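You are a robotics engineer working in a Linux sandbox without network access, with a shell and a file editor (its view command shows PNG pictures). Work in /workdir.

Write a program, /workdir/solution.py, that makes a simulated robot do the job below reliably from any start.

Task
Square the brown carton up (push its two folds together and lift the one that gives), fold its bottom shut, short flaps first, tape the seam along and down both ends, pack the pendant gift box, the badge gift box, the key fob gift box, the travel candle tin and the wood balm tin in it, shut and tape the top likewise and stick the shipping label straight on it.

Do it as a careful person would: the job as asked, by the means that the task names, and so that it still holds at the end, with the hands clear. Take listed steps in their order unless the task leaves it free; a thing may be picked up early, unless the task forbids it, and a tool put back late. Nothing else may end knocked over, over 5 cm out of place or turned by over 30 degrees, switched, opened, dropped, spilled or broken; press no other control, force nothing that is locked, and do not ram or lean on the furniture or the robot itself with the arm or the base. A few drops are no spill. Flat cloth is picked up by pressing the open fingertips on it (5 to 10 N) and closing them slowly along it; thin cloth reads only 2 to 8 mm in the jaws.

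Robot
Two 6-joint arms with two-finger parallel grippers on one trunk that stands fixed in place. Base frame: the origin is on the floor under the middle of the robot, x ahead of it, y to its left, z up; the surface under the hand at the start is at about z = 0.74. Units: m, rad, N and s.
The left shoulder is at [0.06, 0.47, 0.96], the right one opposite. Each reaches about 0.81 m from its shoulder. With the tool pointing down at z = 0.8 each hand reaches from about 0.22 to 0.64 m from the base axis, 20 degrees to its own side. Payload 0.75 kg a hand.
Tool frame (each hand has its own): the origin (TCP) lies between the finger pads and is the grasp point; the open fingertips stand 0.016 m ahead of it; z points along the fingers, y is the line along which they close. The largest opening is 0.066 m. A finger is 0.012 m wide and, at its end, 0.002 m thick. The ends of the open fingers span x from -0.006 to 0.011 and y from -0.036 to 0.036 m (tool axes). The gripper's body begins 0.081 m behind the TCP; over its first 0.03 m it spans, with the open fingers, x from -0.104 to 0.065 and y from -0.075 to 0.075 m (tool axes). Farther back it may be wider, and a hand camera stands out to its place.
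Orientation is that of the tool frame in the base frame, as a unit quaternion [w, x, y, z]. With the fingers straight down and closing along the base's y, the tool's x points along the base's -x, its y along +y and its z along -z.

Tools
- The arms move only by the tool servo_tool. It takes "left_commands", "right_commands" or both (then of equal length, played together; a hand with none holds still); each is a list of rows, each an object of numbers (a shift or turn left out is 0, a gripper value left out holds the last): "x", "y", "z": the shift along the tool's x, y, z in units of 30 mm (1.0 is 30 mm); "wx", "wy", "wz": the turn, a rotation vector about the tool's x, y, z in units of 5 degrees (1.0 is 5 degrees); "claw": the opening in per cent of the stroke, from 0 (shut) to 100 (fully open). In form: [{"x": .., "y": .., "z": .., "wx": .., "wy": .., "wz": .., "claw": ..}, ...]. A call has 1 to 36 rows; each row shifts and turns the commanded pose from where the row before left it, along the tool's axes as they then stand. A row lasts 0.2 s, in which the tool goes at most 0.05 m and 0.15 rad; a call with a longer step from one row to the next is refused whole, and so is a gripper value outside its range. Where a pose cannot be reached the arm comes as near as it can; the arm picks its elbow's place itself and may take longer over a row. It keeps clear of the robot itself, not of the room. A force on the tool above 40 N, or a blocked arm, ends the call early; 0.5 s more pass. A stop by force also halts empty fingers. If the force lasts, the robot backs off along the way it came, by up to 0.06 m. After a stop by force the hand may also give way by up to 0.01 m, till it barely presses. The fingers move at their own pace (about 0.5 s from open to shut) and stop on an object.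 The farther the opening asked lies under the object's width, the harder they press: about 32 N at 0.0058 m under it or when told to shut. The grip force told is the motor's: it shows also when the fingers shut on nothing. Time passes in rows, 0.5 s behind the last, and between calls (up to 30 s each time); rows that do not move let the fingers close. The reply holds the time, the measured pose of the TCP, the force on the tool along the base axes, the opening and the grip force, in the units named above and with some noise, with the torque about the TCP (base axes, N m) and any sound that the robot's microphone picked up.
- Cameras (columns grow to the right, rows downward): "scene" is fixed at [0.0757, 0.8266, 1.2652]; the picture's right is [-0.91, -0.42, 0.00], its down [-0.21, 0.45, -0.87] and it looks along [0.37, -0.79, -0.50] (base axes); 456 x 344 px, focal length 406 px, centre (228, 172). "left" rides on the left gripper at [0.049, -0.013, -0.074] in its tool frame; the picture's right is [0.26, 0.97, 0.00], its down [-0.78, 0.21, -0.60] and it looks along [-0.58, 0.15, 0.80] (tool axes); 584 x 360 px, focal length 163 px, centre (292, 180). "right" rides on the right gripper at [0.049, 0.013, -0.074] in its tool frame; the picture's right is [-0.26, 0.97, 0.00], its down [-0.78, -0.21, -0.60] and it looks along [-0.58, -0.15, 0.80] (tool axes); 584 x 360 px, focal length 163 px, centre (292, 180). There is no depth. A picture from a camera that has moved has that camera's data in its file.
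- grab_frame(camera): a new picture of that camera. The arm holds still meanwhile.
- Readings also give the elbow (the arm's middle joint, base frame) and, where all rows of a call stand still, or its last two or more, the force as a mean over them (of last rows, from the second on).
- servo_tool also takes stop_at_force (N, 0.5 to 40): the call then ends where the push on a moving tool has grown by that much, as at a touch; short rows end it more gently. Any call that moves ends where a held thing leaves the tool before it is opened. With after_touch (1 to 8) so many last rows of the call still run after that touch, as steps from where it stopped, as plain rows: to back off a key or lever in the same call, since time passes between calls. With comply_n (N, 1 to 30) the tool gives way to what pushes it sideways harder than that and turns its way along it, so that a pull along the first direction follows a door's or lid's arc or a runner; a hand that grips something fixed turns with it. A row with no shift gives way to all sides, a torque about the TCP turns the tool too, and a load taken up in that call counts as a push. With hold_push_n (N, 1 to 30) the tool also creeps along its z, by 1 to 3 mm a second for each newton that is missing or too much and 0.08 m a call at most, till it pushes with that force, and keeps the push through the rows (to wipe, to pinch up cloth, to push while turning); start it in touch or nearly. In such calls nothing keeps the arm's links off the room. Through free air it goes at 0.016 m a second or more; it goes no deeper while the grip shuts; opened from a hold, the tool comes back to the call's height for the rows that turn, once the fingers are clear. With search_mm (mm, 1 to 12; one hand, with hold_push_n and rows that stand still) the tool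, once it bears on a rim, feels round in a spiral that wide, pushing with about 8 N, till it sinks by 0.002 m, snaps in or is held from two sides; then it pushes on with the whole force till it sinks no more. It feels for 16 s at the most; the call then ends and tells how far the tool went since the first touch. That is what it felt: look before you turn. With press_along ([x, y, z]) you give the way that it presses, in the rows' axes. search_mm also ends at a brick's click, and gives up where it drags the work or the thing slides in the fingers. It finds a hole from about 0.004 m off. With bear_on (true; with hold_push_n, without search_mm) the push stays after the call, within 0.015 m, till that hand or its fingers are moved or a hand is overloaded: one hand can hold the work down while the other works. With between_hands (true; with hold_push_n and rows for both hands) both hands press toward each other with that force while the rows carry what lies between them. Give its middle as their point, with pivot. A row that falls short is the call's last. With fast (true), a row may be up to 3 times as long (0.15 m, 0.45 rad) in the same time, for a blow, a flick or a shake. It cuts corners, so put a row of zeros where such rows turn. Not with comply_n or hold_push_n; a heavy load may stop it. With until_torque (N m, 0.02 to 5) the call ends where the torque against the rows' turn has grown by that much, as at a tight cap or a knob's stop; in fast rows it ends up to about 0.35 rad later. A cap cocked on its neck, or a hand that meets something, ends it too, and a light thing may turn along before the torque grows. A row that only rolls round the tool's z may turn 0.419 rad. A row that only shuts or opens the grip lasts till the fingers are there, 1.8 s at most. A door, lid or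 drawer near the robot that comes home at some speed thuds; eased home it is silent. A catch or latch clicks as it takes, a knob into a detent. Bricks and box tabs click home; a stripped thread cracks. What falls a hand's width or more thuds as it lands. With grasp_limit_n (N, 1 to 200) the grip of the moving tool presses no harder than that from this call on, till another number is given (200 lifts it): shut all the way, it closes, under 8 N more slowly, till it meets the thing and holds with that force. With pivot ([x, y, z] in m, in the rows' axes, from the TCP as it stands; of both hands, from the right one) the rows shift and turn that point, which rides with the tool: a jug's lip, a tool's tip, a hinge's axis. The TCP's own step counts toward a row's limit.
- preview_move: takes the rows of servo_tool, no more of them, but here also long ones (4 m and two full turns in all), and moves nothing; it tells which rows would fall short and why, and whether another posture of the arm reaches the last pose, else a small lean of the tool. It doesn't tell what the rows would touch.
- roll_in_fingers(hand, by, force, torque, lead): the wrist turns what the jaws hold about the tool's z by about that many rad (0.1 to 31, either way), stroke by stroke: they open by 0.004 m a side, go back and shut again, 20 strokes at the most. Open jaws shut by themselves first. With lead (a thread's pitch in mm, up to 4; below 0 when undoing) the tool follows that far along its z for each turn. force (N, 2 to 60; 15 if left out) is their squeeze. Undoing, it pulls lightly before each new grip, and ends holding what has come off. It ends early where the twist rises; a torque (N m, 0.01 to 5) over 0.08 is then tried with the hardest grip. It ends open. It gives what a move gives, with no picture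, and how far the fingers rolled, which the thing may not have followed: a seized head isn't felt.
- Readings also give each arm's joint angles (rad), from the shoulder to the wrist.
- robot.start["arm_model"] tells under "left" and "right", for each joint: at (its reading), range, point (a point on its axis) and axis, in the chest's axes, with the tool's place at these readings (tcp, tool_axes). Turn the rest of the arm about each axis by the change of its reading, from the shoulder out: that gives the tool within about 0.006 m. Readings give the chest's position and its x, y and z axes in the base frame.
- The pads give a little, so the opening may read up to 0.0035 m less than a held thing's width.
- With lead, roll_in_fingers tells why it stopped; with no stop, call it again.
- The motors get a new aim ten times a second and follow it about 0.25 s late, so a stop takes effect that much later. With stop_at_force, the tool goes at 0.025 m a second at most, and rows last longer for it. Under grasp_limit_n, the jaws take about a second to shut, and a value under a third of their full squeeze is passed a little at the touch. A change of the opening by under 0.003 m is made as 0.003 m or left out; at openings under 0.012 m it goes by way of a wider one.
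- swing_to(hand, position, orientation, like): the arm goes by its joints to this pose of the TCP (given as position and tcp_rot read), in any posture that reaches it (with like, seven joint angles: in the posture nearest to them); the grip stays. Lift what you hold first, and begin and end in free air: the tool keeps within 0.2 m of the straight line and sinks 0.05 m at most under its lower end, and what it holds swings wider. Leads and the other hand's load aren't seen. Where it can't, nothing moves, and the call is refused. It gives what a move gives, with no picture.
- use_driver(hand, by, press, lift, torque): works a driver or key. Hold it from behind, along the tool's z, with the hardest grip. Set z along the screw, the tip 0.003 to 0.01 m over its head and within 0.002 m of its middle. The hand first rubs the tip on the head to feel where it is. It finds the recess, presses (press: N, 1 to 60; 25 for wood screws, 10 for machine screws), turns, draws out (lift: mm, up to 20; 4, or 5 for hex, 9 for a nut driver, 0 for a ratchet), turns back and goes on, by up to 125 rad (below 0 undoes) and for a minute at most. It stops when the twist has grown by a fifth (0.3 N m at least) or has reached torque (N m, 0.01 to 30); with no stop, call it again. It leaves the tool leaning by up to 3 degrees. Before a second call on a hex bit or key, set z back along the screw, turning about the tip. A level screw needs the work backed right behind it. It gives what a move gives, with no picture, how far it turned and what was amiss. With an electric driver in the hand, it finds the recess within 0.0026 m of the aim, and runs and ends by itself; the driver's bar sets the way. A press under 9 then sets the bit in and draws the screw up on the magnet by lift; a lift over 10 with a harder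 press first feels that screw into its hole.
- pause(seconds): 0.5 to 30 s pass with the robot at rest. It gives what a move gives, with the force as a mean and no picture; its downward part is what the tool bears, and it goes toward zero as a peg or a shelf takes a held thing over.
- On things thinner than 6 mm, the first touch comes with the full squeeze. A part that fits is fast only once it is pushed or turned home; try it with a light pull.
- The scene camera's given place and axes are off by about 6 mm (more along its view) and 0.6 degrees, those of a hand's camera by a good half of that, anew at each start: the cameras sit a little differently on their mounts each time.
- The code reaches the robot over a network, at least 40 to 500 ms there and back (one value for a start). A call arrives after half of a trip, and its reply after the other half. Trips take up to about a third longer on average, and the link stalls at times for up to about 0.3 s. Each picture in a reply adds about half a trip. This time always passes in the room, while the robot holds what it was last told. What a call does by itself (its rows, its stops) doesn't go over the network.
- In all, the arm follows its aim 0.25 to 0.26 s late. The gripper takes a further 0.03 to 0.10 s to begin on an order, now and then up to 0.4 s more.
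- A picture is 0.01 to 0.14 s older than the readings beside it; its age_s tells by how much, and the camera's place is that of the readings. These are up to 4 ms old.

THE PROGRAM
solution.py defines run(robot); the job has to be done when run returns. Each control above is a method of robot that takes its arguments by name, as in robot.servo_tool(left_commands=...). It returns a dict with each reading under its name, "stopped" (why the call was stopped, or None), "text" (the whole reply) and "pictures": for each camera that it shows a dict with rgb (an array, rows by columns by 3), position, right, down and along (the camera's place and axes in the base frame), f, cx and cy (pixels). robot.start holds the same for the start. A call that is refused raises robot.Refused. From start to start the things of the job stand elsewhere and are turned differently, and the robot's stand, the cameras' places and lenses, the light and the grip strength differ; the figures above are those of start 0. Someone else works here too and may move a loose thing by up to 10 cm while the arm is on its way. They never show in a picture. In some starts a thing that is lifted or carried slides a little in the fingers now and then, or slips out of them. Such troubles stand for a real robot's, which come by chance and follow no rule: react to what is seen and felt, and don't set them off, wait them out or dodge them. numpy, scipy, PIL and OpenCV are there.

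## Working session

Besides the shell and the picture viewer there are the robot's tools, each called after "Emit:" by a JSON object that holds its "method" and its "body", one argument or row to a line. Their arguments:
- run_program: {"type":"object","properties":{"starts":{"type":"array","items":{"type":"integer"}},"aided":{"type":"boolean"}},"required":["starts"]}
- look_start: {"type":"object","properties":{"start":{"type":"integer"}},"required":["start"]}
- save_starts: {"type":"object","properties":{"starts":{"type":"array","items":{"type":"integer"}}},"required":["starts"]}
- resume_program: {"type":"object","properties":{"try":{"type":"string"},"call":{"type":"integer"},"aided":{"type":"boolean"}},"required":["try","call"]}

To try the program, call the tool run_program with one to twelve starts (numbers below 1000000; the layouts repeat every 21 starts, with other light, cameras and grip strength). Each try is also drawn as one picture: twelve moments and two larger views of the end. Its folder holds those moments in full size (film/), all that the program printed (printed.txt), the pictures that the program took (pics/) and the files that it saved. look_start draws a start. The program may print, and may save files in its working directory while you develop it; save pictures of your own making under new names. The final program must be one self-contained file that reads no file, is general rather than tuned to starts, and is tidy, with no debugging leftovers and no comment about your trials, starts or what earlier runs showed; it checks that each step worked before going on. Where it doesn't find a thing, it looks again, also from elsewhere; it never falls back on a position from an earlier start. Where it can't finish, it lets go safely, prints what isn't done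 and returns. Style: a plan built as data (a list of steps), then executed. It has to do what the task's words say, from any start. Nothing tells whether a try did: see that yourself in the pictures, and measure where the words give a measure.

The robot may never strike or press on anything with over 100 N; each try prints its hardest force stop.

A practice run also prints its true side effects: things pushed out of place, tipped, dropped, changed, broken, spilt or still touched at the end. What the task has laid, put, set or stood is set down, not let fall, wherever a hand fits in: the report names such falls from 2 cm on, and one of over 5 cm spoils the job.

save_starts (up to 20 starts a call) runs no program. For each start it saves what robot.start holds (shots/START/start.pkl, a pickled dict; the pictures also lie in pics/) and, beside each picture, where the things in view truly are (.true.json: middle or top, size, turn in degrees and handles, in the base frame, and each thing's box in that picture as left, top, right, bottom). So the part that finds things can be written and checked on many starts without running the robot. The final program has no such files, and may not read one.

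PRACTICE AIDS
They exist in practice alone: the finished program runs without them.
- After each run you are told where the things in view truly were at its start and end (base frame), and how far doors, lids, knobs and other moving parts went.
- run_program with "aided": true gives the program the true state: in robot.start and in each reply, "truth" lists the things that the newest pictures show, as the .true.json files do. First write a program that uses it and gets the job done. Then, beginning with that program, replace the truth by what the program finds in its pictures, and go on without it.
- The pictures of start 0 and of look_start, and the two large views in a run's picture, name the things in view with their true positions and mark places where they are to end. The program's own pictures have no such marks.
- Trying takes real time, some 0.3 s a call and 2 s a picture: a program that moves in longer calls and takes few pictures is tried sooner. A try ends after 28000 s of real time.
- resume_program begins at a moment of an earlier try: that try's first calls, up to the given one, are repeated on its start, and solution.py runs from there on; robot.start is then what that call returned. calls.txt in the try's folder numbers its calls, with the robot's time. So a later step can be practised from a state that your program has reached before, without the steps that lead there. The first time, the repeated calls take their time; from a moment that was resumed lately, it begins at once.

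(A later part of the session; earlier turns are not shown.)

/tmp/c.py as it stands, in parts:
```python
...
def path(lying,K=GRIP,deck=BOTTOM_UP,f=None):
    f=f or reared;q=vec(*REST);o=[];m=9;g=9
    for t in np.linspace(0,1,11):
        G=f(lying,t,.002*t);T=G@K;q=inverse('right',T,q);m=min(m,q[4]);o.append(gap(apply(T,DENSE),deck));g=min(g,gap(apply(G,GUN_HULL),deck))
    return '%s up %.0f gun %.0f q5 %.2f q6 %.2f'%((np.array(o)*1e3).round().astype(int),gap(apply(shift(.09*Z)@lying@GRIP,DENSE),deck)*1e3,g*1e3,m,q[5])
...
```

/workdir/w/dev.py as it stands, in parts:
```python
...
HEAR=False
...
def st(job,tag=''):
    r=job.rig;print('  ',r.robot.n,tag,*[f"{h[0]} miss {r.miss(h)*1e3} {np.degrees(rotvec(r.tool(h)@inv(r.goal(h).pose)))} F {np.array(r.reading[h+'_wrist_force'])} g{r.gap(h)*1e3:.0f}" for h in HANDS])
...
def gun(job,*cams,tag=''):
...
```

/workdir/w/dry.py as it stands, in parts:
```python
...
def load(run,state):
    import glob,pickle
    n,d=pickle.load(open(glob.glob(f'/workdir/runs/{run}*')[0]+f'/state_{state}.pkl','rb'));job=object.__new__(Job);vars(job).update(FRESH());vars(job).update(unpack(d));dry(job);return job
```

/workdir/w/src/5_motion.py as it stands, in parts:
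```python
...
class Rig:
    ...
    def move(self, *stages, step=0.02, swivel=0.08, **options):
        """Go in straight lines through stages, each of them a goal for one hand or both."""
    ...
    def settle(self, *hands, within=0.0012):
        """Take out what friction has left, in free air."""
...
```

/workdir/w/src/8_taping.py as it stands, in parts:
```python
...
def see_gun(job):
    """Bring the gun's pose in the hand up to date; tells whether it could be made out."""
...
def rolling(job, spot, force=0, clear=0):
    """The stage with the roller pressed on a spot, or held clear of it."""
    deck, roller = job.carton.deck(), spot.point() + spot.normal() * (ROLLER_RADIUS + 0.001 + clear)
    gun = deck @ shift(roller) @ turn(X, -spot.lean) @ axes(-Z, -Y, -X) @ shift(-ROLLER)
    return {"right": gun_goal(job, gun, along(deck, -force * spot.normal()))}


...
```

View /workdir/w/a1.png

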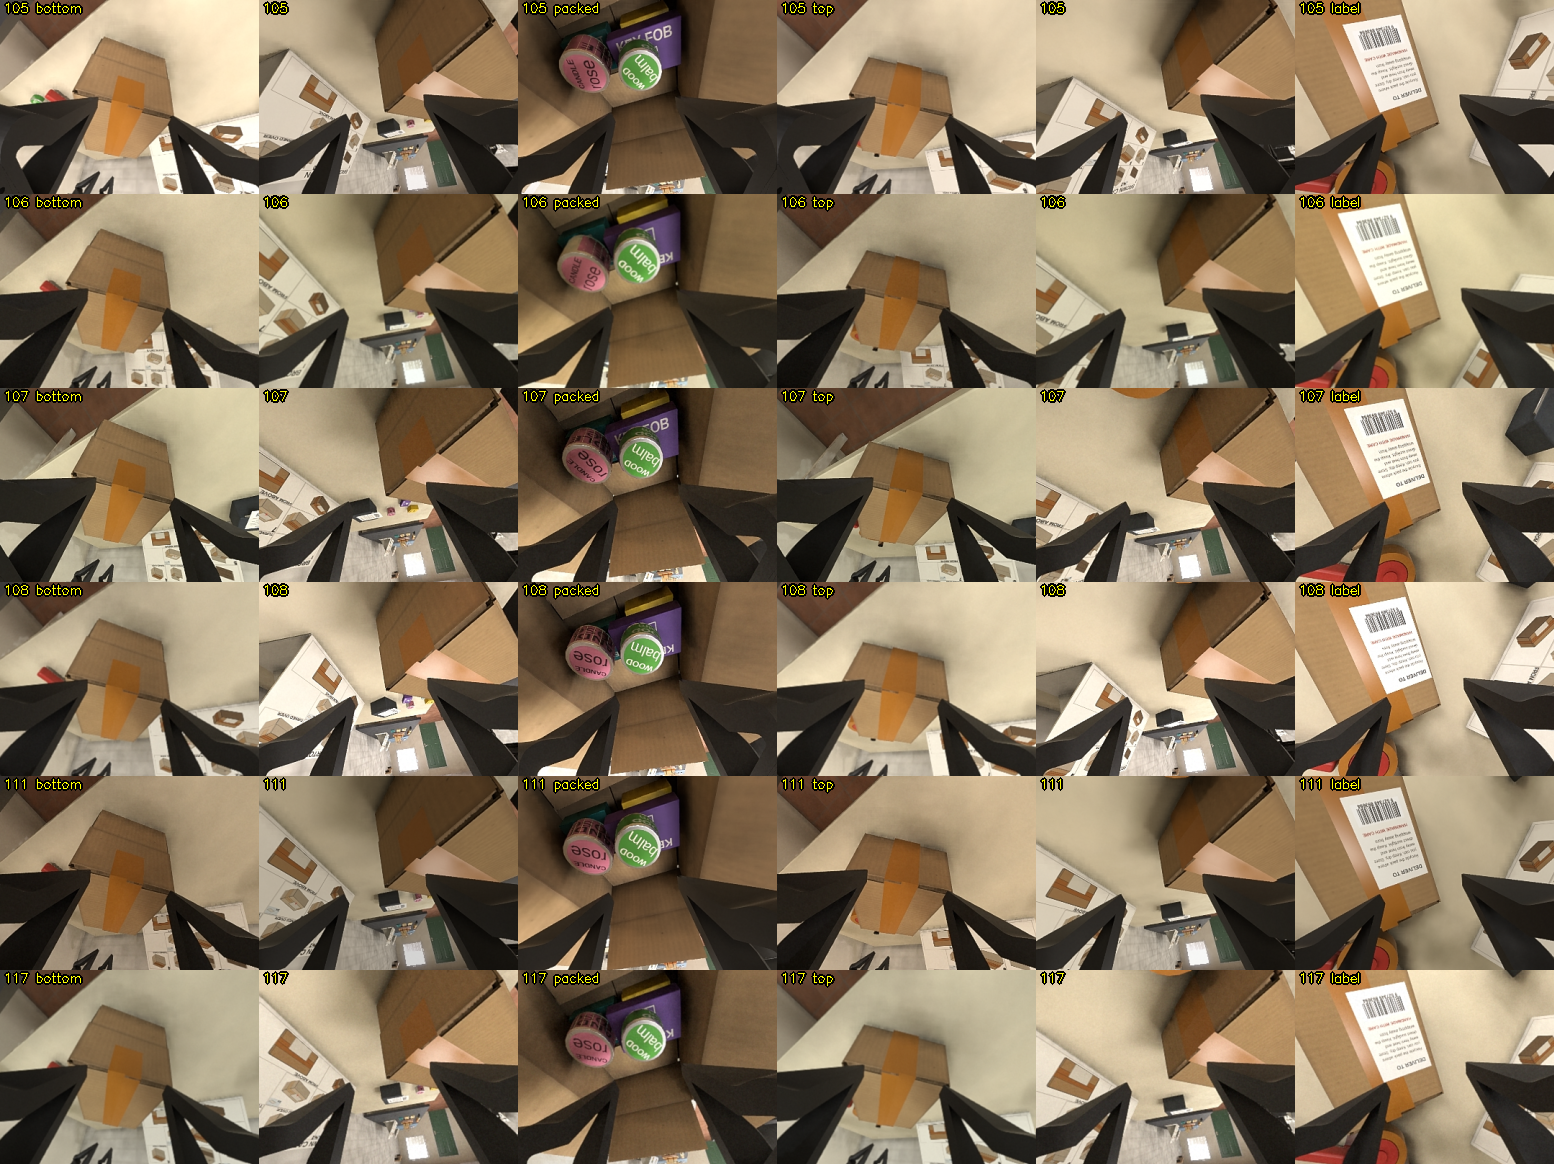

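View /workdir/w/a2.png

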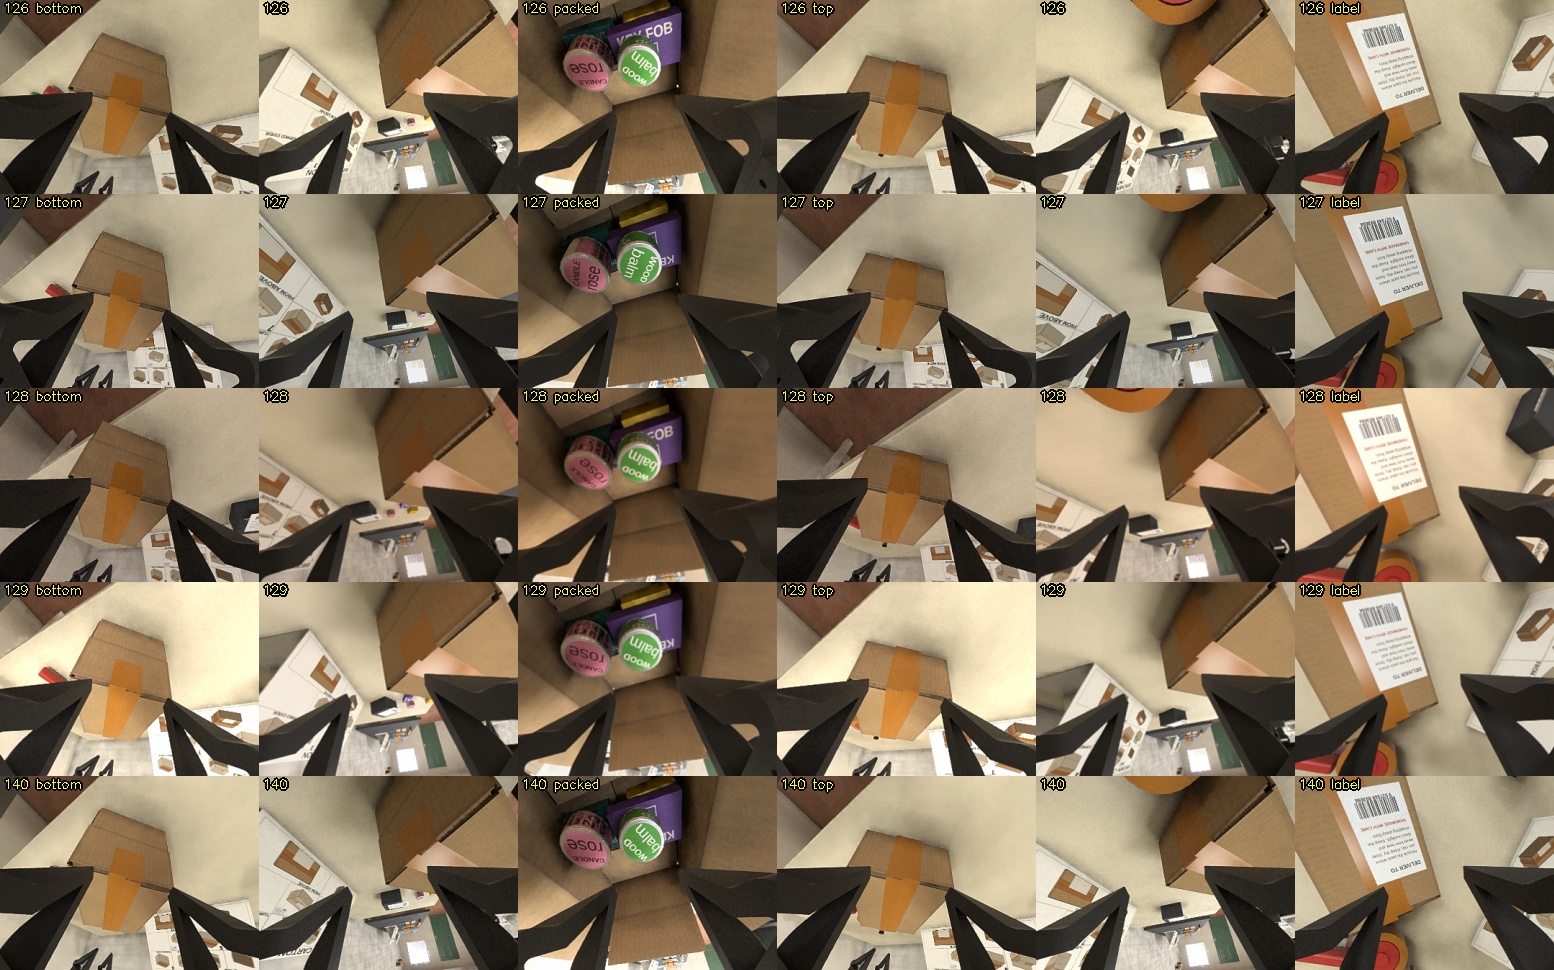

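```bash
cd /workdir; python3 - <<'E'
import json,glob,os,numpy as np
for run in ('112_start123','112_start140','112_start117','112_start111'):
    print(run)
    for f in sorted(glob.glob(f'runs/{run}/pics/*_right.json'),key=lambda f:int(os.path.basename(f).split('_')[0])):
        n=int(os.path.basename(f).split('_')[0]);d=json.load(open(f))
        if d['along'][2]>-0.2 and n>150: print(n,np.round(d['position'],4),np.round(d['along'],3))
E
cat w/src/6_setup*; cat w/mk.py
```

```text
112_start123
221 [ 0.4331 -0.2271  1.1394] [ 0.802  0.597 -0.038]
235 [ 0.3711 -0.1701  1.142 ] [ 0.793  0.609 -0.017]
244 [0.1197 0.0561 1.0362] [0.733 0.656 0.179]
255 [0.1215 0.0552 1.0188] [0.724 0.662 0.191]
264 [0.1219 0.0545 1.0019] [0.725 0.666 0.176]
282 [ 0.4914 -0.2787  1.1491] [ 0.798  0.601 -0.053]
488 [ 0.3173 -0.0316  1.0022] [ 0.205  0.969 -0.136]
629 [ 0.5597 -0.3421  0.9009] [ 0.729  0.66  -0.18 ]
640 [ 0.5647 -0.3459  0.9146] [ 0.723  0.664 -0.191]
654 [ 0.4348 -0.2211  1.0659] [0.798 0.603 0.001]
667 [ 0.3741 -0.1661  1.0678] [0.789 0.614 0.012]
678 [0.1243 0.0634 0.9619] [0.705 0.678 0.206]
686 [0.1261 0.0642 0.9474] [0.718 0.679 0.155]
694 [0.1304 0.0625 0.9356] [0.707 0.693 0.143]
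705 [ 0.5046 -0.2929  1.0799] [ 0.768  0.641 -0.006]
768 [ 0.5518 -0.3458  0.8969] [ 0.73   0.655 -0.192]
778 [ 0.5581 -0.3481  0.9137] [ 0.734  0.65  -0.197]
791 [ 0.4303 -0.2237  1.0638] [0.805 0.593 0.011]
803 [ 0.3704 -0.1664  1.0641] [0.79  0.613 0.013]
813 [0.1249 0.0607 0.9613] [0.702 0.683 0.2  ]
826 [0.1266 0.0606 0.9381] [0.704 0.682 0.2  ]
838 [0.1284 0.0592 0.93  ] [0.698 0.69  0.193]
851 [ 0.486  -0.2801  1.07  ] [ 0.797  0.604 -0.017]
112_start140
211 [ 0.5588 -0.3522  0.9836] [ 0.77   0.627 -0.114]
224 [ 0.5624 -0.3599  0.9979] [ 0.751  0.645 -0.143]
233 [ 0.5635 -0.3585  1.0119] [ 0.741  0.655 -0.148]
248 [ 0.4287 -0.2357  1.1326] [ 0.812  0.583 -0.028]
260 [ 0.3715 -0.1796  1.1306] [ 0.814  0.58  -0.034]
270 [0.137  0.0431 1.017 ] [0.766 0.624 0.154]
285 [0.1443 0.0423 1.    ] [0.777 0.615 0.137]
295 [0.1463 0.0388 0.9906] [0.779 0.614 0.128]
308 [ 0.4907 -0.2897  1.1425] [ 0.809  0.587 -0.008]
501 [ 0.3244 -0.0454  1.0061] [ 0.225  0.964 -0.14 ]
594 [ 0.5614 -0.3502  0.9052] [ 0.772  0.621 -0.135]
604 [ 0.5645 -0.3587  0.9256] [ 0.76   0.634 -0.139]
612 [ 0.5627 -0.3593  0.9366] [ 0.76   0.634 -0.144]
623 [ 0.4325 -0.2353  1.0536] [ 0.822  0.569 -0.027]
636 [ 0.3755 -0.1763  1.0567] [ 0.829  0.558 -0.028]
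645 [0.1503 0.0447 0.9478] [0.778 0.611 0.145]
655 [0.1532 0.0436 0.9312] [0.777 0.61  0.155]
663 [0.153  0.0424 0.9154] [0.78  0.61  0.144]
679 [ 0.4961 -0.2889  1.0687] [ 0.821  0.571 -0.021]
112_start117
202 [ 0.5672 -0.3405  0.9771] [ 0.732  0.672 -0.112]
212 [ 0.5712 -0.3458  0.9982] [ 0.725  0.678 -0.122]
226 [ 0.5712 -0.3454  1.0158] [ 0.718  0.683 -0.131]
236 [ 0.431  -0.2219  1.1374] [ 0.774  0.633 -0.006]
250 [ 0.3742 -0.1704  1.1446] [ 0.763  0.646 -0.021]
261 [0.1198 0.0514 1.0378] [0.726 0.68  0.105]
271 [0.1214 0.0574 1.0358] [0.746 0.662 0.073]
277 [0.127  0.0522 1.05  ] [0.744 0.666 0.059]
283 [0.1315 0.0483 1.0352] [0.735 0.676 0.056]
291 [0.1384 0.0442 1.0262] [0.739 0.672 0.038]
307 [ 0.5184 -0.2905  1.1532] [ 0.744  0.666 -0.06 ]
546 [ 0.319  -0.0316  1.006 ] [ 0.18   0.979 -0.098]
645 [ 0.5675 -0.3442  0.9072] [ 0.724  0.676 -0.138]
654 [ 0.5715 -0.349   0.9197] [ 0.716  0.678 -0.165]
664 [ 0.5729 -0.3481  0.9373] [ 0.721  0.674 -0.163]
677 [ 0.4361 -0.2208  1.0694] [ 0.803  0.595 -0.037]
690 [ 0.3776 -0.1637  1.0673] [ 0.793  0.608 -0.046]
701 [0.1356 0.063  0.9588] [0.766 0.638 0.081]
713 [0.1345 0.0629 0.9387] [0.769 0.636 0.071]
721 [0.1403 0.0584 0.933 ] [0.774 0.632 0.037]
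739 [ 0.4989 -0.2801  1.0782] [ 0.778  0.622 -0.09 ]
112_start111
199 [ 0.57   -0.3407  0.9714] [ 0.711  0.695 -0.103]
212 [ 0.574  -0.3462  0.9888] [ 0.689  0.712 -0.136]
218 [ 0.5743 -0.3459  1.0007] [ 0.687  0.713 -0.142]
231 [ 0.4386 -0.2279  1.1347] [ 0.748  0.664 -0.016]
246 [ 0.377  -0.1762  1.1337] [ 0.744  0.668 -0.018]
253 [0.1267 0.0402 1.0269] [0.706 0.701 0.103]
268 [0.1263 0.0379 1.0132] [0.692 0.712 0.118]
279 [0.131  0.0353 1.0036] [0.698 0.708 0.112]
297 [ 0.5003 -0.2842  1.1443] [ 0.74   0.671 -0.033]
556 [ 0.3234 -0.0346  1.0012] [ 0.145  0.982 -0.123]
649 [ 0.5563 -0.348   0.8966] [ 0.732  0.673 -0.105]
666 [ 0.5654 -0.3551  0.9181] [ 0.702  0.696 -0.152]
674 [ 0.5613 -0.3506  0.9423] [ 0.726  0.671 -0.151]
684 [ 0.426  -0.2214  1.0637] [ 0.784  0.62  -0.015]
697 [ 0.3714 -0.1708  1.0692] [ 0.767  0.641 -0.029]
708 [0.1289 0.0572 0.9618] [0.742 0.662 0.105]
721 [0.1293 0.0551 0.9393] [0.74  0.665 0.101]
732 [0.1299 0.0544 0.9329] [0.733 0.673 0.104]
746 [ 0.4899 -0.2865  1.0764] [ 0.772  0.634 -0.05 ]

# ---------------------------------------------------------------- setting the carton up

REST = (0.18, -0.26, 2.05, 0.0, 1.35, 0.18)
SURVEY = [(0.64, 0.0, 2.15, 0.9, 0.55, -0.2), (0.99, 0.45, 1.38, -0.3, 1.1, -2.0), (0.4, 0.5, 1.44, 0.75, 1.45, -0.4),
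          (0.46, 0.6, 1.3, 0.84, 1.16, 1.65), (1.15, 0.5, 1.26, -0.37, 1.12, 1.2), (0.9, 0.45, 1.45, 0.05, 0.6, 1.2)]
LOOKOUTS = [REST, (0.3, 0.15, 1.4, 0.0, 1.5, 0.3), (0.7, 0.1, 1.5, 0.0, 1.45, -0.6), (-0.3, 0.0, 1.7, 0.0, 1.4, 0.6)]
FLAT_PLACE = shift(0.405, 0.02, TABLE) @ turn(Z, -4)


class Job:
    """What is known about the work so far."""

    def __init__(self, robot):
        self.rig = Rig(robot)
        self.carton = None
        self.places = {}
        self.gun_home = self.gun_in_tool = None
        self.put_back = {}


def both(goal_of):
    return {hand: goal_of(SIDE[hand]) for hand in HANDS}


def leaning(side, tilt):
    """The tool pointing down, with its wrist leant out to this side."""
    return turn(X, -side * tilt) @ DOWN


def tilted(way, azimuth, tilt):
    """The attitude nearest to `way` whose wrist is leant from upright toward this azimuth."""
    z = -vec(sin(tilt) * cos(azimuth), sin(tilt) * sin(azimuth), cos(tilt))
    axis = np.cross(way[:3, 2], z)
    return spin(axis / max(norm(axis), 1e-9) * np.arctan2(norm(axis), way[:3, 2] @ z)) @ attitude(way)


def homeward(hand, pose, tilt):
    return tilted(pose, heading(SHOULDER[hand] - place(pose)), tilt)


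def survey(job):
    rig = job.rig
    for hand in reversed(HANDS):
        rig.swing(hand, vec(*REST))
    for attempt in range(3):
        views = [rig.look("scene")]
        for hand in HANDS:
            for q in SURVEY:
                rig.travel({hand: q}, claw=100)
                views.append(rig.look(hand))
            rig.travel({hand: REST})
        try:
            calibration, job.carton = calibrate(views)
            rig.adopt(calibration)
            return search(job, THINGS)
        except Trouble:
            if attempt == 2:
                raise


def watch(job, y=None):
    """Bring both hands to where their cameras see the carton from above and from both sides."""
    y = place(job.carton.pose)[1] if y is None else y
    job.rig.travel(both(lambda s: tip(vec(0.35, 0.6 * y + s * 0.21, 1.03), leaning(s, 20))), claw=100)


def match_carton(views, carton, squared, flaps):
    up = carton.upper_end()

    def guess(x):
        angles = {(up, wall): carton.flaps.get((up, wall), 0) + x[4 + wall] for wall in range(4)}
        return Carton(slide(carton.pose, x), carton.squared + x[3], {**carton.flaps, **angles})

    spread = np.r_[0.03, 0.03, 8, squared, flaps, flaps] + 1e-6
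    result = fit([Sighting(v, CARTON, lambda x, v=v: v.local(guess(x).corners())) for v in views], spread)
    return result.share * (result.hits > 60), guess(result.x)


def track(job, cameras=HANDS + ("scene",), guesses=None, squared=0, flaps=(0, 0)):
    """Bring the carton's place on the table up to date; returns the pictures that were taken for it.

    `squared` and `flaps` tell how unsure the angles of its walls and of its upper long and short flaps are.
    """
    views, guesses = [job.rig.look(camera) for camera in cameras], guesses or [job.carton]
    best = (0, None)
    for (x, y), guess in product(sorted(product(np.linspace(-0.1, 0.1, 5), repeat=2), key=norm)[:21], guesses):
        found = match_carton(views, replace(guess, pose=shift(x, y, 0) @ guess.pose), squared, flaps)
        best = best_of([best, found])
        if best[0] > 0.75 and guess is guesses[-1]:
            break
    if best[0] < 0.58:
        raise Trouble("the carton does not look as it should")
    job.carton = best[1]
    return views


def search(job, things, hands=HANDS):
    """Look from one place after another, till it is known where each of these things lies."""
    rig = job.rig
    for lookout, hand in product(LOOKOUTS, hands):
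        missing = [thing for thing in things if job.places.get(thing.name) is None]
        if missing:
            rig.travel({hand: lookout}, claw=100)
            view = rig.look(hand)
            rig.travel({hand: REST})
            job.places.update({thing.name: thing.find(view) for thing in missing})
    for thing in things:
        if job.places[thing.name] is None:
            raise Trouble(f"the {thing.name} is not to be found")


def locate(job, thing, hands=HANDS):
    search(job, [thing], hands)
    return job.places[thing.name]


def approach(job, hand, thing, above):
    """Bring the hand to above(pose) of a thing that may have been moved; returns its pose."""
    for _ in range(6):
        pose = locate(job, thing, [hand])
        job.rig.travel({hand: above(pose)}, claw=100)
        found = job.places[thing.name] = thing.find(job.rig.look(hand), pose)
        if found is not None and apart(found, pose)[0] < 0.012:
            return found
    raise Trouble(f"the {thing.name} is not where it is expected")


def drag(job, start, end, reach, height, force):
    """Press a fingertip of each hand on the carton, and drag it from one level frame to another."""
    rig = job.rig

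    def fingers(frame, lift, force=0):
        tips = {hand: frame @ shift(0, SIDE[hand] * reach, height + lift) @ DOWN for hand in HANDS}
        return {hand: tip(place(pose), homeward(hand, pose, 28), -Z * force) for hand, pose in tips.items()}

    rig.travel(fingers(start, 0.05), claw=0)
    rig.move(fingers(start, 0.015), fingers(start, 0), fingers(start, 0, force), step=0.008)
    rig.move(*[fingers(blend(start, end, t), 0, force) for t in np.linspace(0.1, 1, 10)], step=0.01, swivel=0.04)
    rig.move(fingers(end, 0), fingers(end, 0.04), step=0.015)
    job.carton = replace(job.carton, pose=end @ inv(start) @ job.carton.pose)


def straighten(job):
    """Bring the flat carton to the middle of the free room."""
    for _ in range(4):
        job.rig.travel(both(lambda s: tip(vec(0.38, 0.03 + s * 0.15, 0.93), leaning(s, 20))), claw=0)
        track(job, squared=3)
        on_table = job.carton.pose @ FLAT_MIDDLE @ inv(LYING)
        distance, angle = apart(on_table, FLAT_PLACE)
        if distance < 0.015 and angle < 0.1 or job.carton.squared > 15:
            return
        drag(job, on_table, FLAT_PLACE, 0.11, 0.009, 5)
    raise Trouble("the flat carton does not follow the fingers")


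PAD = vec(TIP[0], -FINGER, TIP[2])
# The walls' angle, the squeeze, how hard the left hand presses down, the left and the right tool's
# tilt, how far the carton has been taken to the right, and how far it is tipped up on the left.
OPENING = [(8, 17, 8), (11, 17, 8), (15, 17, 8), (20, 15, 8), (25, 11, 8), (30, 8, 8), (40, 4, 6)]
RAISING = [(50, 3, 3, 32, 22), (56, 3, 0, 32, 24), (60, 3, 0, 32, 25, 0, 2), (64, 3, 0, 32, 26, 0.05, 2),
           (68, 3, 0, 36, 28, 0.11, 2)]
CREASING = [(80, 3, 0, 44, 35, 0.11, 4), (92, 3, 0, 50, 42, 0.11, 10), (105, 3, 0, 56, 48, 0.11, 16),
            (120, 3, 0, 62, 54, 0.11, 21), (137, 4, 0, 68, 58, 0.11, 25)]
EASING = [(120, 3, 0, 62, 54, 0.11, 21), (105, 2, 0, 56, 48, 0.11, 14), (95, 1, 0, 48, 42, 0.11, 6),
          (88, 0, 0, 44, 38, 0.11, 1)]


def at_folds(carton, angle, squeeze=0, press=0, left_tilt=32, right_tilt=20, drift=0, tipped=0,
             bite=-0.001, play=0, lift=0):
    """The stage with the left fingertips at the left fold, and a right fingertip `bite` up the right fold."""
    frame = carton.pose @ shift(-LENGTH / 2, -WIDTH / 2 - 0.003, 0) @ inv(LYING)
    T = shift(0, -drift, lift) @ turn(X, tipped)
    left = apply(T, vec(0, LENGTH + 0.001 + play, 0))
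    right = apply(T, vec(0, -WIDTH * cos(angle) - play, WIDTH * sin(angle) + bite))
    inward = unit(left - right)
    return {"left": tip(left, leaning(1, left_tilt), -squeeze * inward - Z * press).moved(frame),
            "right": tip(right, leaning(-1, right_tilt), squeeze * inward, PAD).moved(frame)}


def push_folds(job, height):
    """Push the flat carton's folds together, with the right fingertip this high over the table as it feels it.

    Pushed lower, the carton is as stiff as a plate; pushed higher, it slips under the finger.
    """
    rig, hands = job.rig, partial(at_folds, job.carton)

    def off_the_fold(bite, force=0):
        return {"right": replace(hands(2, bite=bite, play=0.012)["right"], push=-Z * force)}

    rig.move({**hands(2, 0, 4, play=0.012), **off_the_fold(-WIDTH * sin(2), 4)}, step=0.004)
    table = apply(rig.tool("right"), PAD)[2]
    bite = table - TABLE + height - 0.008
    for _ in range(6):
        rig.move(off_the_fold(bite), step=0.004)
        rig.settle("right", within=0.001)
        rig.move(hands(2, 0, 4, bite=bite, play=0.002), hands(2, 5, 6, bite=bite), step=0.004)
        too_high = apply(rig.tool("right"), PAD)[2] - table - height
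        if abs(too_high) < 0.0012:
            break
        bite -= 0.5 * too_high
        rig.move(hands(2, 0, 4, bite=bite, play=0.002), step=0.004)
    for squeeze in (9, 13, 17):
        rig.move(hands(5, squeeze, 6, bite=bite), step=0.004)


def open_walls(job):
    """Push the folds together and lift the right one, till the walls stand half open."""
    rig, height = job.rig, 0.0076
    for _ in range(4):
        straighten(job)
        hands, start = partial(at_folds, job.carton), max(job.carton.squared, 2)
        rig.travel(hands(start, play=0.012, lift=0.1), claw={"left": 0, "right": 100})
        rig.move(hands(start, play=0.012, lift=0.012))
        rig.settle(*HANDS)
        if start < 6:
            push_folds(job, height)
        else:
            rig.move(hands(start, 0, 4, play=0.012), hands(start, 5, 6), step=0.004)
        for stage in OPENING:
            if stage[0] > start:
                rig.move(hands(*stage), step=0.007)
        too_wide = rig.miss("left")[1] - rig.miss("right")[1] - 0.004
        if abs(too_wide) < 0.007:
            return
        height += 0.001 * np.sign(too_wide)
        rig.move(*[hands(angle, 3, 4) for angle in (30, 20, 10, 2)],
                 hands(2, play=0.012), hands(2, play=0.012, lift=0.1), step=0.008)
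    raise Trouble("the walls do not open")


def square_up(job):
    """Push the walls well past square, since they spring back, and let them return gently."""
    rig = job.rig
    open_walls(job)
    for stages in (RAISING, CREASING, EASING):
        rig.move(*[at_folds(job.carton, *stage) for stage in stages], step=0.007, swivel=0.05)
    rig.nudge(right=vec(0, -0.006, 0.015), step=0.003)
    rig.nudge(left=vec(0, 0.015, 0), right=vec(0, -0.02, 0.02), step=0.008)
    rig.nudge(left=vec(0, 0.03, 0.13), right=vec(0, -0.02, 0.05))
    pose = shift(-0.11 * Y) @ job.carton.pose
    watch(job, place(pose)[1])
    track(job, guesses=[Carton(pose, angle) for angle in (86, 70, 50)], squared=8)
    if job.carton.squared < 65:
        raise Trouble("the walls have sprung back")
"""mk.py LAST [run state first] < extra"""
import sys,glob,zlib,base64,pickle,os
src=''.join(open(f).read() for f in sorted(glob.glob('/workdir/w/src/*.py')))
if sys.argv[1]=='final': open('/workdir/solution.py','w').write(src);sys.exit()
for a,b in [('print(f"Could not {name}: {why}.")','; failed(job, why)'),('packed = thing.shows(rig.look(hand), foot @ shift(0, 0, thing.height))','; item(job, thing, hand)'),
    ('on_top = inv(job.carton.deck()) @ see_label(job, job.carton.deck() @ berth)','; lab(job, "right")')]:
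    assert a in src,a
    src=src.replace(a,a+b)
src=src.replace('    if best[0] < 0.58:','    print(" m%.2f"%best[0],end="")\n    if best[0] < 0.58:')
last=int(sys.argv[1]);state='';first=0
if len(sys.argv)>2:
    d=f'/workdir/runs/{sys.argv[2]}';b=open(f'{d}/state_{sys.argv[3]}.pkl','rb').read();state=base64.b64encode(zlib.compress(b)).decode()
    first=int(sys.argv[4] if len(sys.argv)>4 else sys.argv[3]) if (len(sys.argv)>4 or sys.argv[3].isdigit()) else 99;print('resume',os.path.basename(d),'call',pickle.loads(b)[0])
extra='' if sys.stdin.isatty() else sys.stdin.read()
s=src+open('/workdir/w/dev.py').read()+f'STATE={state!r};FIRST={first};LAST={last}\n'+extra
compile(s,'s','exec');open('/workdir/solution.py','w').write(s)
```

```bash
cd /workdir; cat w/dev.py; cat w/lg.py; python3 w/mk.py 19 </dev/null
```

```text
# ======== development tail
import pickle, base64, zlib, traceback
np.set_printoptions(suppress=True,linewidth=200,precision=1)
class Spy:
    def __init__(s,r,n=0): s.r=r;s.n=n;s.start=r.start;s.Refused=r.Refused;s.T={};s.seen=[];s.log=[];s.packed=set()
    def __getattr__(s,k):
        def f(**a):
            s.n+=1
            o=getattr(s.r,k)(**a)
            for l in o['text'].splitlines():
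                if l.startswith('heard') and HEAR: print('    #',s.n,l)
                elif 'short' in l or 'meet' in l: print('    #',s.n,'TEXT',l[:200])
            if o.get('stopped'): print('    #',s.n,'STOP',o['stopped'][11:85])
            for t in o.get('truth') or ():
                p=s.T.get(t['name'])
                if p and t['name'] not in s.packed and 'carton' not in t['name'] and 'leaflet' not in t['name'] and t['centre'][2]<p['centre'][2]+.003>t['centre'][2]-.003>p['centre'][2]-.006 and (t['centre'][2]<.765 or 'feeder' in t['name']) and norm(np.subtract(p['centre'],t['centre']))>.006: print('    # MOVED',t['name'][:9],p['n'],I(p['centre']),p['yaw'],'->',s.n,I(t['centre']),t['yaw'])
            if o.get('truth'): s.seen=o['truth'];s.T.update({t['name']:dict(t,n=s.n) for t in o['truth']})
            return o
        return f
HEAR=False
_play=Rig.play
def play(self,tracks,claw=None,**o):
    _play(self,tracks,claw,**o)
    for h in tracks:
        a=self.arms[h];self.robot.log.append(dict(n=self.robot.n,h=h,q=a.q,got=self.joints(h),slack=a.slack,trim=a.trim.copy(),push=a.goal.push,w=a.weight,F=self.reading[h+'_wrist_force'],gap=round(self.gap(h)*1e3,1),gf=self.reading[h+'_grip_force'],truth={t['name']:t for t in self.robot.seen if 'flap' not in t['name']},sent=inverse(h,a.sent,a.q)+a.offset))
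Rig.play=play
_look=Rig.look
def look(self,c):
    v=_look(self,c);v.n=self.robot.n;VIEWS.append(dict(n=v.n,camera=c,pose=v.pose,white=v.white,focal=v.focal,centre=v.centre,truth=self.robot.seen,tool={h:self.tool(h) for h in HANDS},gap={h:self.gap(h) for h in HANDS},rgb=v.rgb));return v
Rig.look=look;VIEWS=[]
PARTS={'':(0,-.076,0),'back wall':(0,.076,0),'left wall':(.11,0,0),'right wall':(-.11,0,0)}
for e,s_ in(('bottom',-1),('top',1)): PARTS.update({f'front {e} flap':(0,-.076,s_*.051),f'back {e} flap':(0,.076,s_*.051),f'left {e} flap':(.11,0,s_*.047),f'right {e} flap':(-.11,0,s_*.047)})
def st(job,tag=''):
    r=job.rig;print('  ',r.robot.n,tag,*[f"{h[0]} miss {r.miss(h)*1e3} {np.degrees(rotvec(r.tool(h)@inv(r.goal(h).pose)))} F {np.array(r.reading[h+'_wrist_force'])} g{r.gap(h)*1e3:.0f}" for h in HANDS])
def truth(job,*cams,tag=''):
    r=job.rig;n0=r.robot.n
    for c in cams: r.look(c)
    T={k:t for k,t in r.robot.T.items() if t['n']>(n0 if cams else n0-4)};o=[];P=[];Q=[];wall=None
    for n,t in T.items():
        k=n[13:]
        if n.startswith('brown carton') and k in PARTS:
            P.append(PARTS[k]);Q.append(t['pivot'] if 'flap' in k else t['centre'])
            if 'flap' in k and abs(t['now'])>1.5: o.append(''.join(w[0] for w in k.split()[:2])+' %.0f'%t['now'])
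            if 'wall' in k: wall=t['now'] if 'back' not in k else 180-t['now']
    s=''
    if wall is not None and wall>80 and wall<100 and len(P)>2:
        P,Q=np.array(P),np.array(Q);M=np.eye(4);M[:3,:3]=Rotation.align_vectors(Q-Q.mean(0),P-P.mean(0))[0].as_matrix();M[:3,3]=Q.mean(0)-M[:3,:3]@P.mean(0);job.true=M
        s=f'c {I(place(M))} y{heading(M[:3,0])-90:.0f}'
        if job.carton: s+=f' e {I(place(inv(Carton(M,90).deck())@job.carton.deck()))} {wrap(heading(job.carton.pose[:3,0])-heading(M[:3,0])):.1f}'
    elif 'brown carton' in T:
        t=T['brown carton'];s=f"front {t['centre']} yaw {t['yaw']+90} tilt {t['tilt']}"
        if job.carton: s+=f" est {apply(job.carton.pose,vec(0,-.076,0))*1e3} {heading(job.carton.pose[:3,0])-90:.1f} {job.carton.squared:.0f}"
    print(' >>',r.robot.n,tag,s,'w',wall,*[a for a in o if not a.endswith((' 90',' 97',' 98'))])
def I(v): return ','.join('%.0f'%(a*1e3) for a in v)
def gun(job,*cams,tag=''):
    from scipy.optimize import least_squares
    r=job.rig
    for c in cams: r.look(c)
    t=r.robot.T.get('red tape gun')
    if not t or t['n']<r.robot.n-2: print('   no gun');return
    est=r.tool('right')@job.gun_in_tool;c,h=np.array(t['centre']),np.array(t['handles'][0])
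    def res(w):
        G=spin(w)@attitude(est);return np.r_[(along(G,vec(.0938,.0169,0))-(c-h))*1000,np.degrees(np.arccos(np.clip(G[2,2],-1,1)))-t['tilt'],w*2]
    G=shift(h)@spin(least_squares(res,np.zeros(3)).x)@attitude(est);D=inv(Carton(job.true,90).deck() if hasattr(job,'true') else job.carton.deck());L=D@G
    print('   G',r.robot.n,tag,'at',I(apply(L,ROLLER)-Z*TOP),'e-t',I(apply(D@est,ROLLER)-apply(L,ROLLER)),'t%.0f l%.0f y%.0f'%(np.degrees(np.arctan2(-L[1,0],-L[2,0])),np.degrees(np.arcsin(L[2,2])),np.degrees(np.arcsin(L[1,2]))),'miss',I(along(D,r.miss('right'))),'F',I(along(D,np.array(r.reading['right_wrist_force']))/1e3),'g%.1f'%(r.gap('right')*1e3))
    job.truegun=G
def item(job,thing,hand):
    t=job.rig.robot.T.get(thing.name);job.rig.robot.packed.add(thing.name)
    if not t or t['n']<job.rig.robot.n: print('     not seen');return
    c=np.array(t['centre']);tool=job.rig.tool(hand)
    print(' I',thing.name[:5],'t',t['tilt'],I(apply(inv(Carton(job.true,90).deck()),c)) if hasattr(job,'true') else '',end='')
def checkpoint(job,name):
    r=job.rig;spy=r.robot;r.robot=None;rd=r.reading;r.reading={k:v for k,v in rd.items() if k.startswith(HANDS)}
    d={k:v for k,v in vars(job).items()}
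    pickle.dump((spy.n,pack(d)),open(f'state_{name}.pkl','wb'));r.robot=spy
def pack(o):
    if isinstance(o,dict): return {k:pack(v) for k,v in o.items()}
    if isinstance(o,(list,tuple)): return type(o)(pack(v) for v in o)
    if type(o).__name__ in globals() and hasattr(o,'__dict__') and not isinstance(o,type): return {'__c':type(o).__name__,**pack(vars(o))}
    return o
def unpack(o):
    if isinstance(o,dict):
        d={k:unpack(v) for k,v in o.items() if k!='__c'}
        if '__c' not in o: return d
        x=object.__new__(globals()[o['__c']]);vars(x).update(d);return x
    if isinstance(o,(list,tuple)): return type(o)(unpack(v) for v in o)
    return o
def run(robot):
    if STATE:
        n,d=pickle.loads(zlib.decompress(base64.b64decode(STATE)));job=object.__new__(Job);vars(job).update(FRESH());vars(job).update(unpack(d));job.rig.robot=Spy(robot,n)
    else: job=Job(Spy(robot))
    try:
        for number,step in list(enumerate(PLAN))[FIRST:LAST+1]:
            if not carry_out(job,*step): print('GAVE UP');break
            print(f' [{number}]',end='');checkpoint(job,number+1)
            if AFTER and number in (1,2,3,8,14,15,19): truth(job)
        if 'extra' in globals(): extra(job)
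    except Exception as e: print('FAILED at call',job.rig.robot.n,type(e).__name__,e,[f'{f.name}:{f.lineno}' for f in traceback.extract_tb(e.__traceback__)[1:]]);truth(job,'scene')
    pickle.dump(job.rig.robot.log,open('log.pkl','wb'));pickle.dump(VIEWS,open('views.pkl','wb'))
def failed(job,e):
    print('   FAILED at call',job.rig.robot.n,[f'{f.name}:{f.lineno}' for f in traceback.extract_tb(e.__traceback__)[1:]]);truth(job,'scene')
def FRESH(): return dict(put_back={},places={},gun_in_tool=None,gun_home=None)
AFTER=True

def lab(job,*cams,tag=''):
    r=job.rig
    for c in cams: r.look(c)
    t,f=r.robot.T.get('shipping label'),r.robot.T.get('label feeder')
    print('   L',r.robot.n,tag,*([I(t['centre']),'yaw',t['yaw'],'tilt',t['tilt'],'size',I(t['size']),'z',I(t['foot_top_z'])] if t and t['n']>r.robot.n-len(cams) else ['unseen']),'feeder',*([I(f['centre']),f['yaw']] if f else []),'tip',I(apply(r.tool('left'),TIP)),'miss',I(r.miss('left')),'F',I(np.array(r.reading['left_wrist_force'])/1e3),'g%.1f'%(r.gap('left')*1e3))
exec(open('/workdir/w/lib.py').read())
run,a,b=sys.argv[1],int(sys.argv[2]),int(sys.argv[3]);hs=sys.argv[4] if len(sys.argv)>4 else 'lr'
d=rd(run)
tm={int(l.split()[0]):float(l.split()[1]) for l in open(d+'/calls.txt') if l[0].isdigit()}
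for e in pickle.load(open(d+'/log.pkl','rb')):
    if a<=e['n']<=b and e['h'][0] in hs:
        T=forward(e['h'],e['got']);G=forward(e['h'],e['q'])
        print(e['n'],tm.get(e['n']),e['h'][0],(place(T)*1e3).round(),'miss',((place(T)-place(G))*1e3).round(),np.degrees(rotvec(T@inv(G))).round(1),'push',np.round(e['push'],0),'F',np.round(e['F'],0),e.get('gap',''))
```

```bash
cd /workdir; python3 w/mk.py 19 <<'E'
def stroke(job, spots):
    global HEAR
    rig = job.rig
    rig.move(rolling(job, spots[0], clear=0.008), step=0.015)
    see_gun(job);gun(job,tag='before')
    rig.move(rolling(job, spots[0], clear=0.008))
    rig.settle("right");HEAR=True
    rig.move(rolling(job, spots[0]), rolling(job, spots[0], 6), step=0.004);st(job,'pressed')
    rig.move(*[rolling(job, spot, 6) for spot in spots[1:]], step=0.007);st(job,'rolled');HEAR=False
    rig.move(rolling(job, spots[-1]), rolling(job, spots[-1], clear=0.008), step=0.008)
E
```

```text
(no output)
```

Emit:
{"method": "run_program", "body": {
  "starts": [123],
  "aided": true
}}

```text
start 123: the program ran to its end; ended at 1518 s after 916 calls; force stops 0; side effects: none; picture: runs/113_start123/film.png
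truly, at the start (base frame, m): brown carton middle [0.425, 0.105, 0.742], turned -90.0 degrees; pendant gift box middle [0.31, 0.295, 0.753], turned -86.0 degrees; brown carton inside top [0.38, 0.105, 0.818], turned -90.0 degrees; badge gift box middle [0.315, 0.39, 0.756], turned -96.0 degrees; key fob gift box middle [0.395, 0.3, 0.751], turned -93.0 degrees; travel candle tin middle [0.405, 0.4, 0.759], turned -90.0 degrees; wood balm tin middle [0.435, -0.39, 0.752], turned -90.0 degrees; shipping label middle [0.54, 0.34, 0.815], turned -90.0 degrees; brown carton back bottom flap middle [0.336, -0.045, 0.751], turned to 0.0 degrees (shut 90.0, open 0.0); label feeder middle [0.566, 0.34, 0.777], turned -90.0 degrees; brown carton back wall middle [0.425, -0.045, 0.751], turned to 178.0 degrees (shut 90.0, open 0.0); brown carton front bottom flap middle [0.336, 0.105, 0.742], turned to 0.0 degrees (shut 90.0, open 0.0); brown carton left bottom flap middle [0.34, 0.14, 0.748], turned to 0.0 degrees (shut 90.0, open 0.0); brown carton left wall middle [0.425, 0.14, 0.748], turned to 2.0 degrees (shut 90.0, open 0.0); brown carton back top flap middle [0.514, -0.045, 0.751], turned to 0.0 degrees (shut 90.0, open 0.0); brown carton front top flap middle [0.514, 0.105, 0.742], turned to 0.0 degrees (shut 90.0, open 0.0)
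truly, at the end (base frame, m): brown carton middle [0.466, -0.028, 0.792], turned -43.0 degrees; shipping label middle [0.539, 0.341, 0.815], turned -90.0 degrees; red tape gun middle [0.452, -0.292, 0.769], turned 3.0 degrees; label feeder middle [0.566, 0.34, 0.777], turned -90.0 degrees; brown carton back top flap middle [0.391, -0.117, 0.843], turned to 90.4 degrees (shut 90.0, open 0.0); brown carton back wall middle [0.365, -0.144, 0.792], turned to 92.5 degrees (shut 90.0, open 0.0); brown carton right wall middle [0.497, -0.163, 0.792], turned to 87.5 degrees (shut 90.0, open 0.0); brown carton front top flap middle [0.44, -0.056, 0.843], turned to 90.5 degrees (shut 90.0, open 0.0); brown carton left top flap middle [0.363, -0.034, 0.834], turned to 98.2 degrees (shut 90.0, open 0.0)
truly, parts that move: brown carton back bottom flap turns from 90 (shut) to 0 (open) degrees: 0 at the start, 0 to 90.5 on the way, 90 at the end; brown carton back wall turns from 90 (shut) to 0 (open) degrees: 178 at the start, 45 to 178 on the way, 92.5 at the end; brown carton front bottom flap turns from 90 (shut) to 0 (open) degrees: 0 at the start, 0 to 90.5 on the way, 90.2 at the end; brown carton left bottom flap turns from 90 (shut) to 0 (open) degrees: 0 at the start, 0 to 172 on the way, 94.4 at the end; brown carton left wall turns from 90 (shut) to 0 (open) degrees: 2 at the start, 2 to 135 on the way, 87.5 at the end; brown carton back top flap turns from 90 (shut) to 0 (open) degrees: 0 at the start, -79.8 to 90.5 on the way, 90.4 at the end; brown carton front top flap turns from 90 (shut) to 0 (open) degrees: 0 at the start, -76.9 to 90.5 on the way, 90.5 at the end; brown carton left top flap turns from 90 (shut) to 0 (open) degrees: 0 at the start, 0 to 172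 on the way, 98.2 at the end
.1  0.3] F [2.  0.5 4.9] g22
    # 351 heard: rip, snap, rip
   351 rolled l miss [-1.5  2.9 -1.8] [ 0.5  0.1 -0.1] F [-1.7  2.  30.3] g60 r miss [ 0.5 -5.3 -6. ] [-1.   0.1  0.4] F [6.2 6.1 1.9] g22
   G 358 before at -1,-21,27 e-t -2,7,-4 t1 l-1 y-2 miss -0,-1,1 F -6,1,-7 g21.7
    # 361 heard: rip
   361 pressed l miss [-0.1  1.1 -1.9] [ 0.2 -0.2 -0.3] F [ 1.8 -1.5 21.4] g0 r miss [-0.6 -3.8 -5.6] [-0.7  0.3 -0.1] F [2.5 1.8 5. ] g22
    # 362 heard: rip, rip, rip, rip
   362 rolled l miss [-0.5  1.1 -2. ] [ 0.2  0.  -0.2] F [ 1.2 -1.4 21.7] g0 r miss [ 2.3 -4.  -5.4] [-0.7 -0.1 -0. ] F [-1.4 -6.8 -1.2] g22
 m0.74 [5] m0.83 [6] m0.82 [7] m0.74 [8] >> 460  c 369,45,792 y-1 e -8,0,1 -0.7 w 87.5 lb 95
 m0.76 [9] m0.65 I penda t 0 38,-4,-35 [10] m0.70 I badge t 0 -39,4,-32 [11] m0.67 I key f t 0 -38,3,-5 [12] m0.67 I trave t 0 40,2,-3 [13] m0.80 I wood  t 0 -24,2,18 [14] >> 600  c 366,47,792 y-2 e -8,-0,0 -1.3 w 87.5 lb 94 ft -38 bt -39 rb 94
    # 608 STOP row 1 (right hand): the held thing left the tool; the commanded pose is no
 m0.73 [15] >> 622  c 419,-85,792 y47 e -5,6,1 -1.1 w 87.5 ft -38 bt -39 rb 94
 m0.78 [16]   G 713 before at 2,-102,26 e-t -8,7,-4 t1 l-2 y5 miss -0,-2,-1 F 9,-3,-4 g22.0
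    # 718 heard: rip
   718 pressed l miss [-1.4  1.7 -3.3] [ 0.4  0.1 -0.1] F [ 1.6 -3.  27.1] g58 r miss [-0.4 -2.  -5.4] [-0.4 -0.   0.2] F [ 0.9 -0.4  4. ] g22
    # 719 heard: rip, rip
   719 rolled l miss [-1.4  1.7 -3.3] [ 0.4  0.1 -0.1] F [-0.2 -1.  28.6] g58 r miss [-1.7 -5.  -6.4] [-0.8  0.2  0.4] F [ 5.7  6.5 -1. ] g22
   G 726 before at -5,-18,27 e-t -1,7,-4 t1 l-1 y-2 miss 0,1,-1 F -7,2,-5 g21.7
    # 731 heard: rip
   731 pressed l miss [-1.9  1.5 -3.6] [ 0.5  0.3 -0.2] F [-0.4  0.6 20.7] g0 r miss [ 0.6 -3.9 -6.1] [-1.   0.1  0.2] F [2.3 1.6 5.8] g22
    # 732 heard: rip, rip
   732 rolled l miss [-1.9  1.7 -3.8] [ 0.5  0.2 -0.3] F [-1.5  0.7 20.4] g0 r miss [ 1.9 -5.  -5.4] [-0.8  0.1 -0.2] F [-1.4 -6.2 -2.2] g22
 m0.77 [17] m0.86Could not lay the label on: the label is not in the hand.
   FAILED at call 808 ['lay_label:1753', 'aim_label:1725']
 >> 809  c 415,-86,792 y48 e -7,4,1 -0.6 w 87.5
 m0.86 m0.85Could not lay the label on: the label is not in the hand.
   FAILED at call 855 ['lay_label:1753', 'aim_label:1725']
 >> 856  c 415,-86,792 y48 e -7,3,1 -0.5 w 87.5
 m0.85 m0.86Could not lay the label on: the label is not in the hand.
   FAILED at call 898 ['lay_label:1753', 'aim_label:1725']
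 >> 899  c 415,-86,792 y48 e -7,4,1 -0.6 w 87.5
GAVE UP
```

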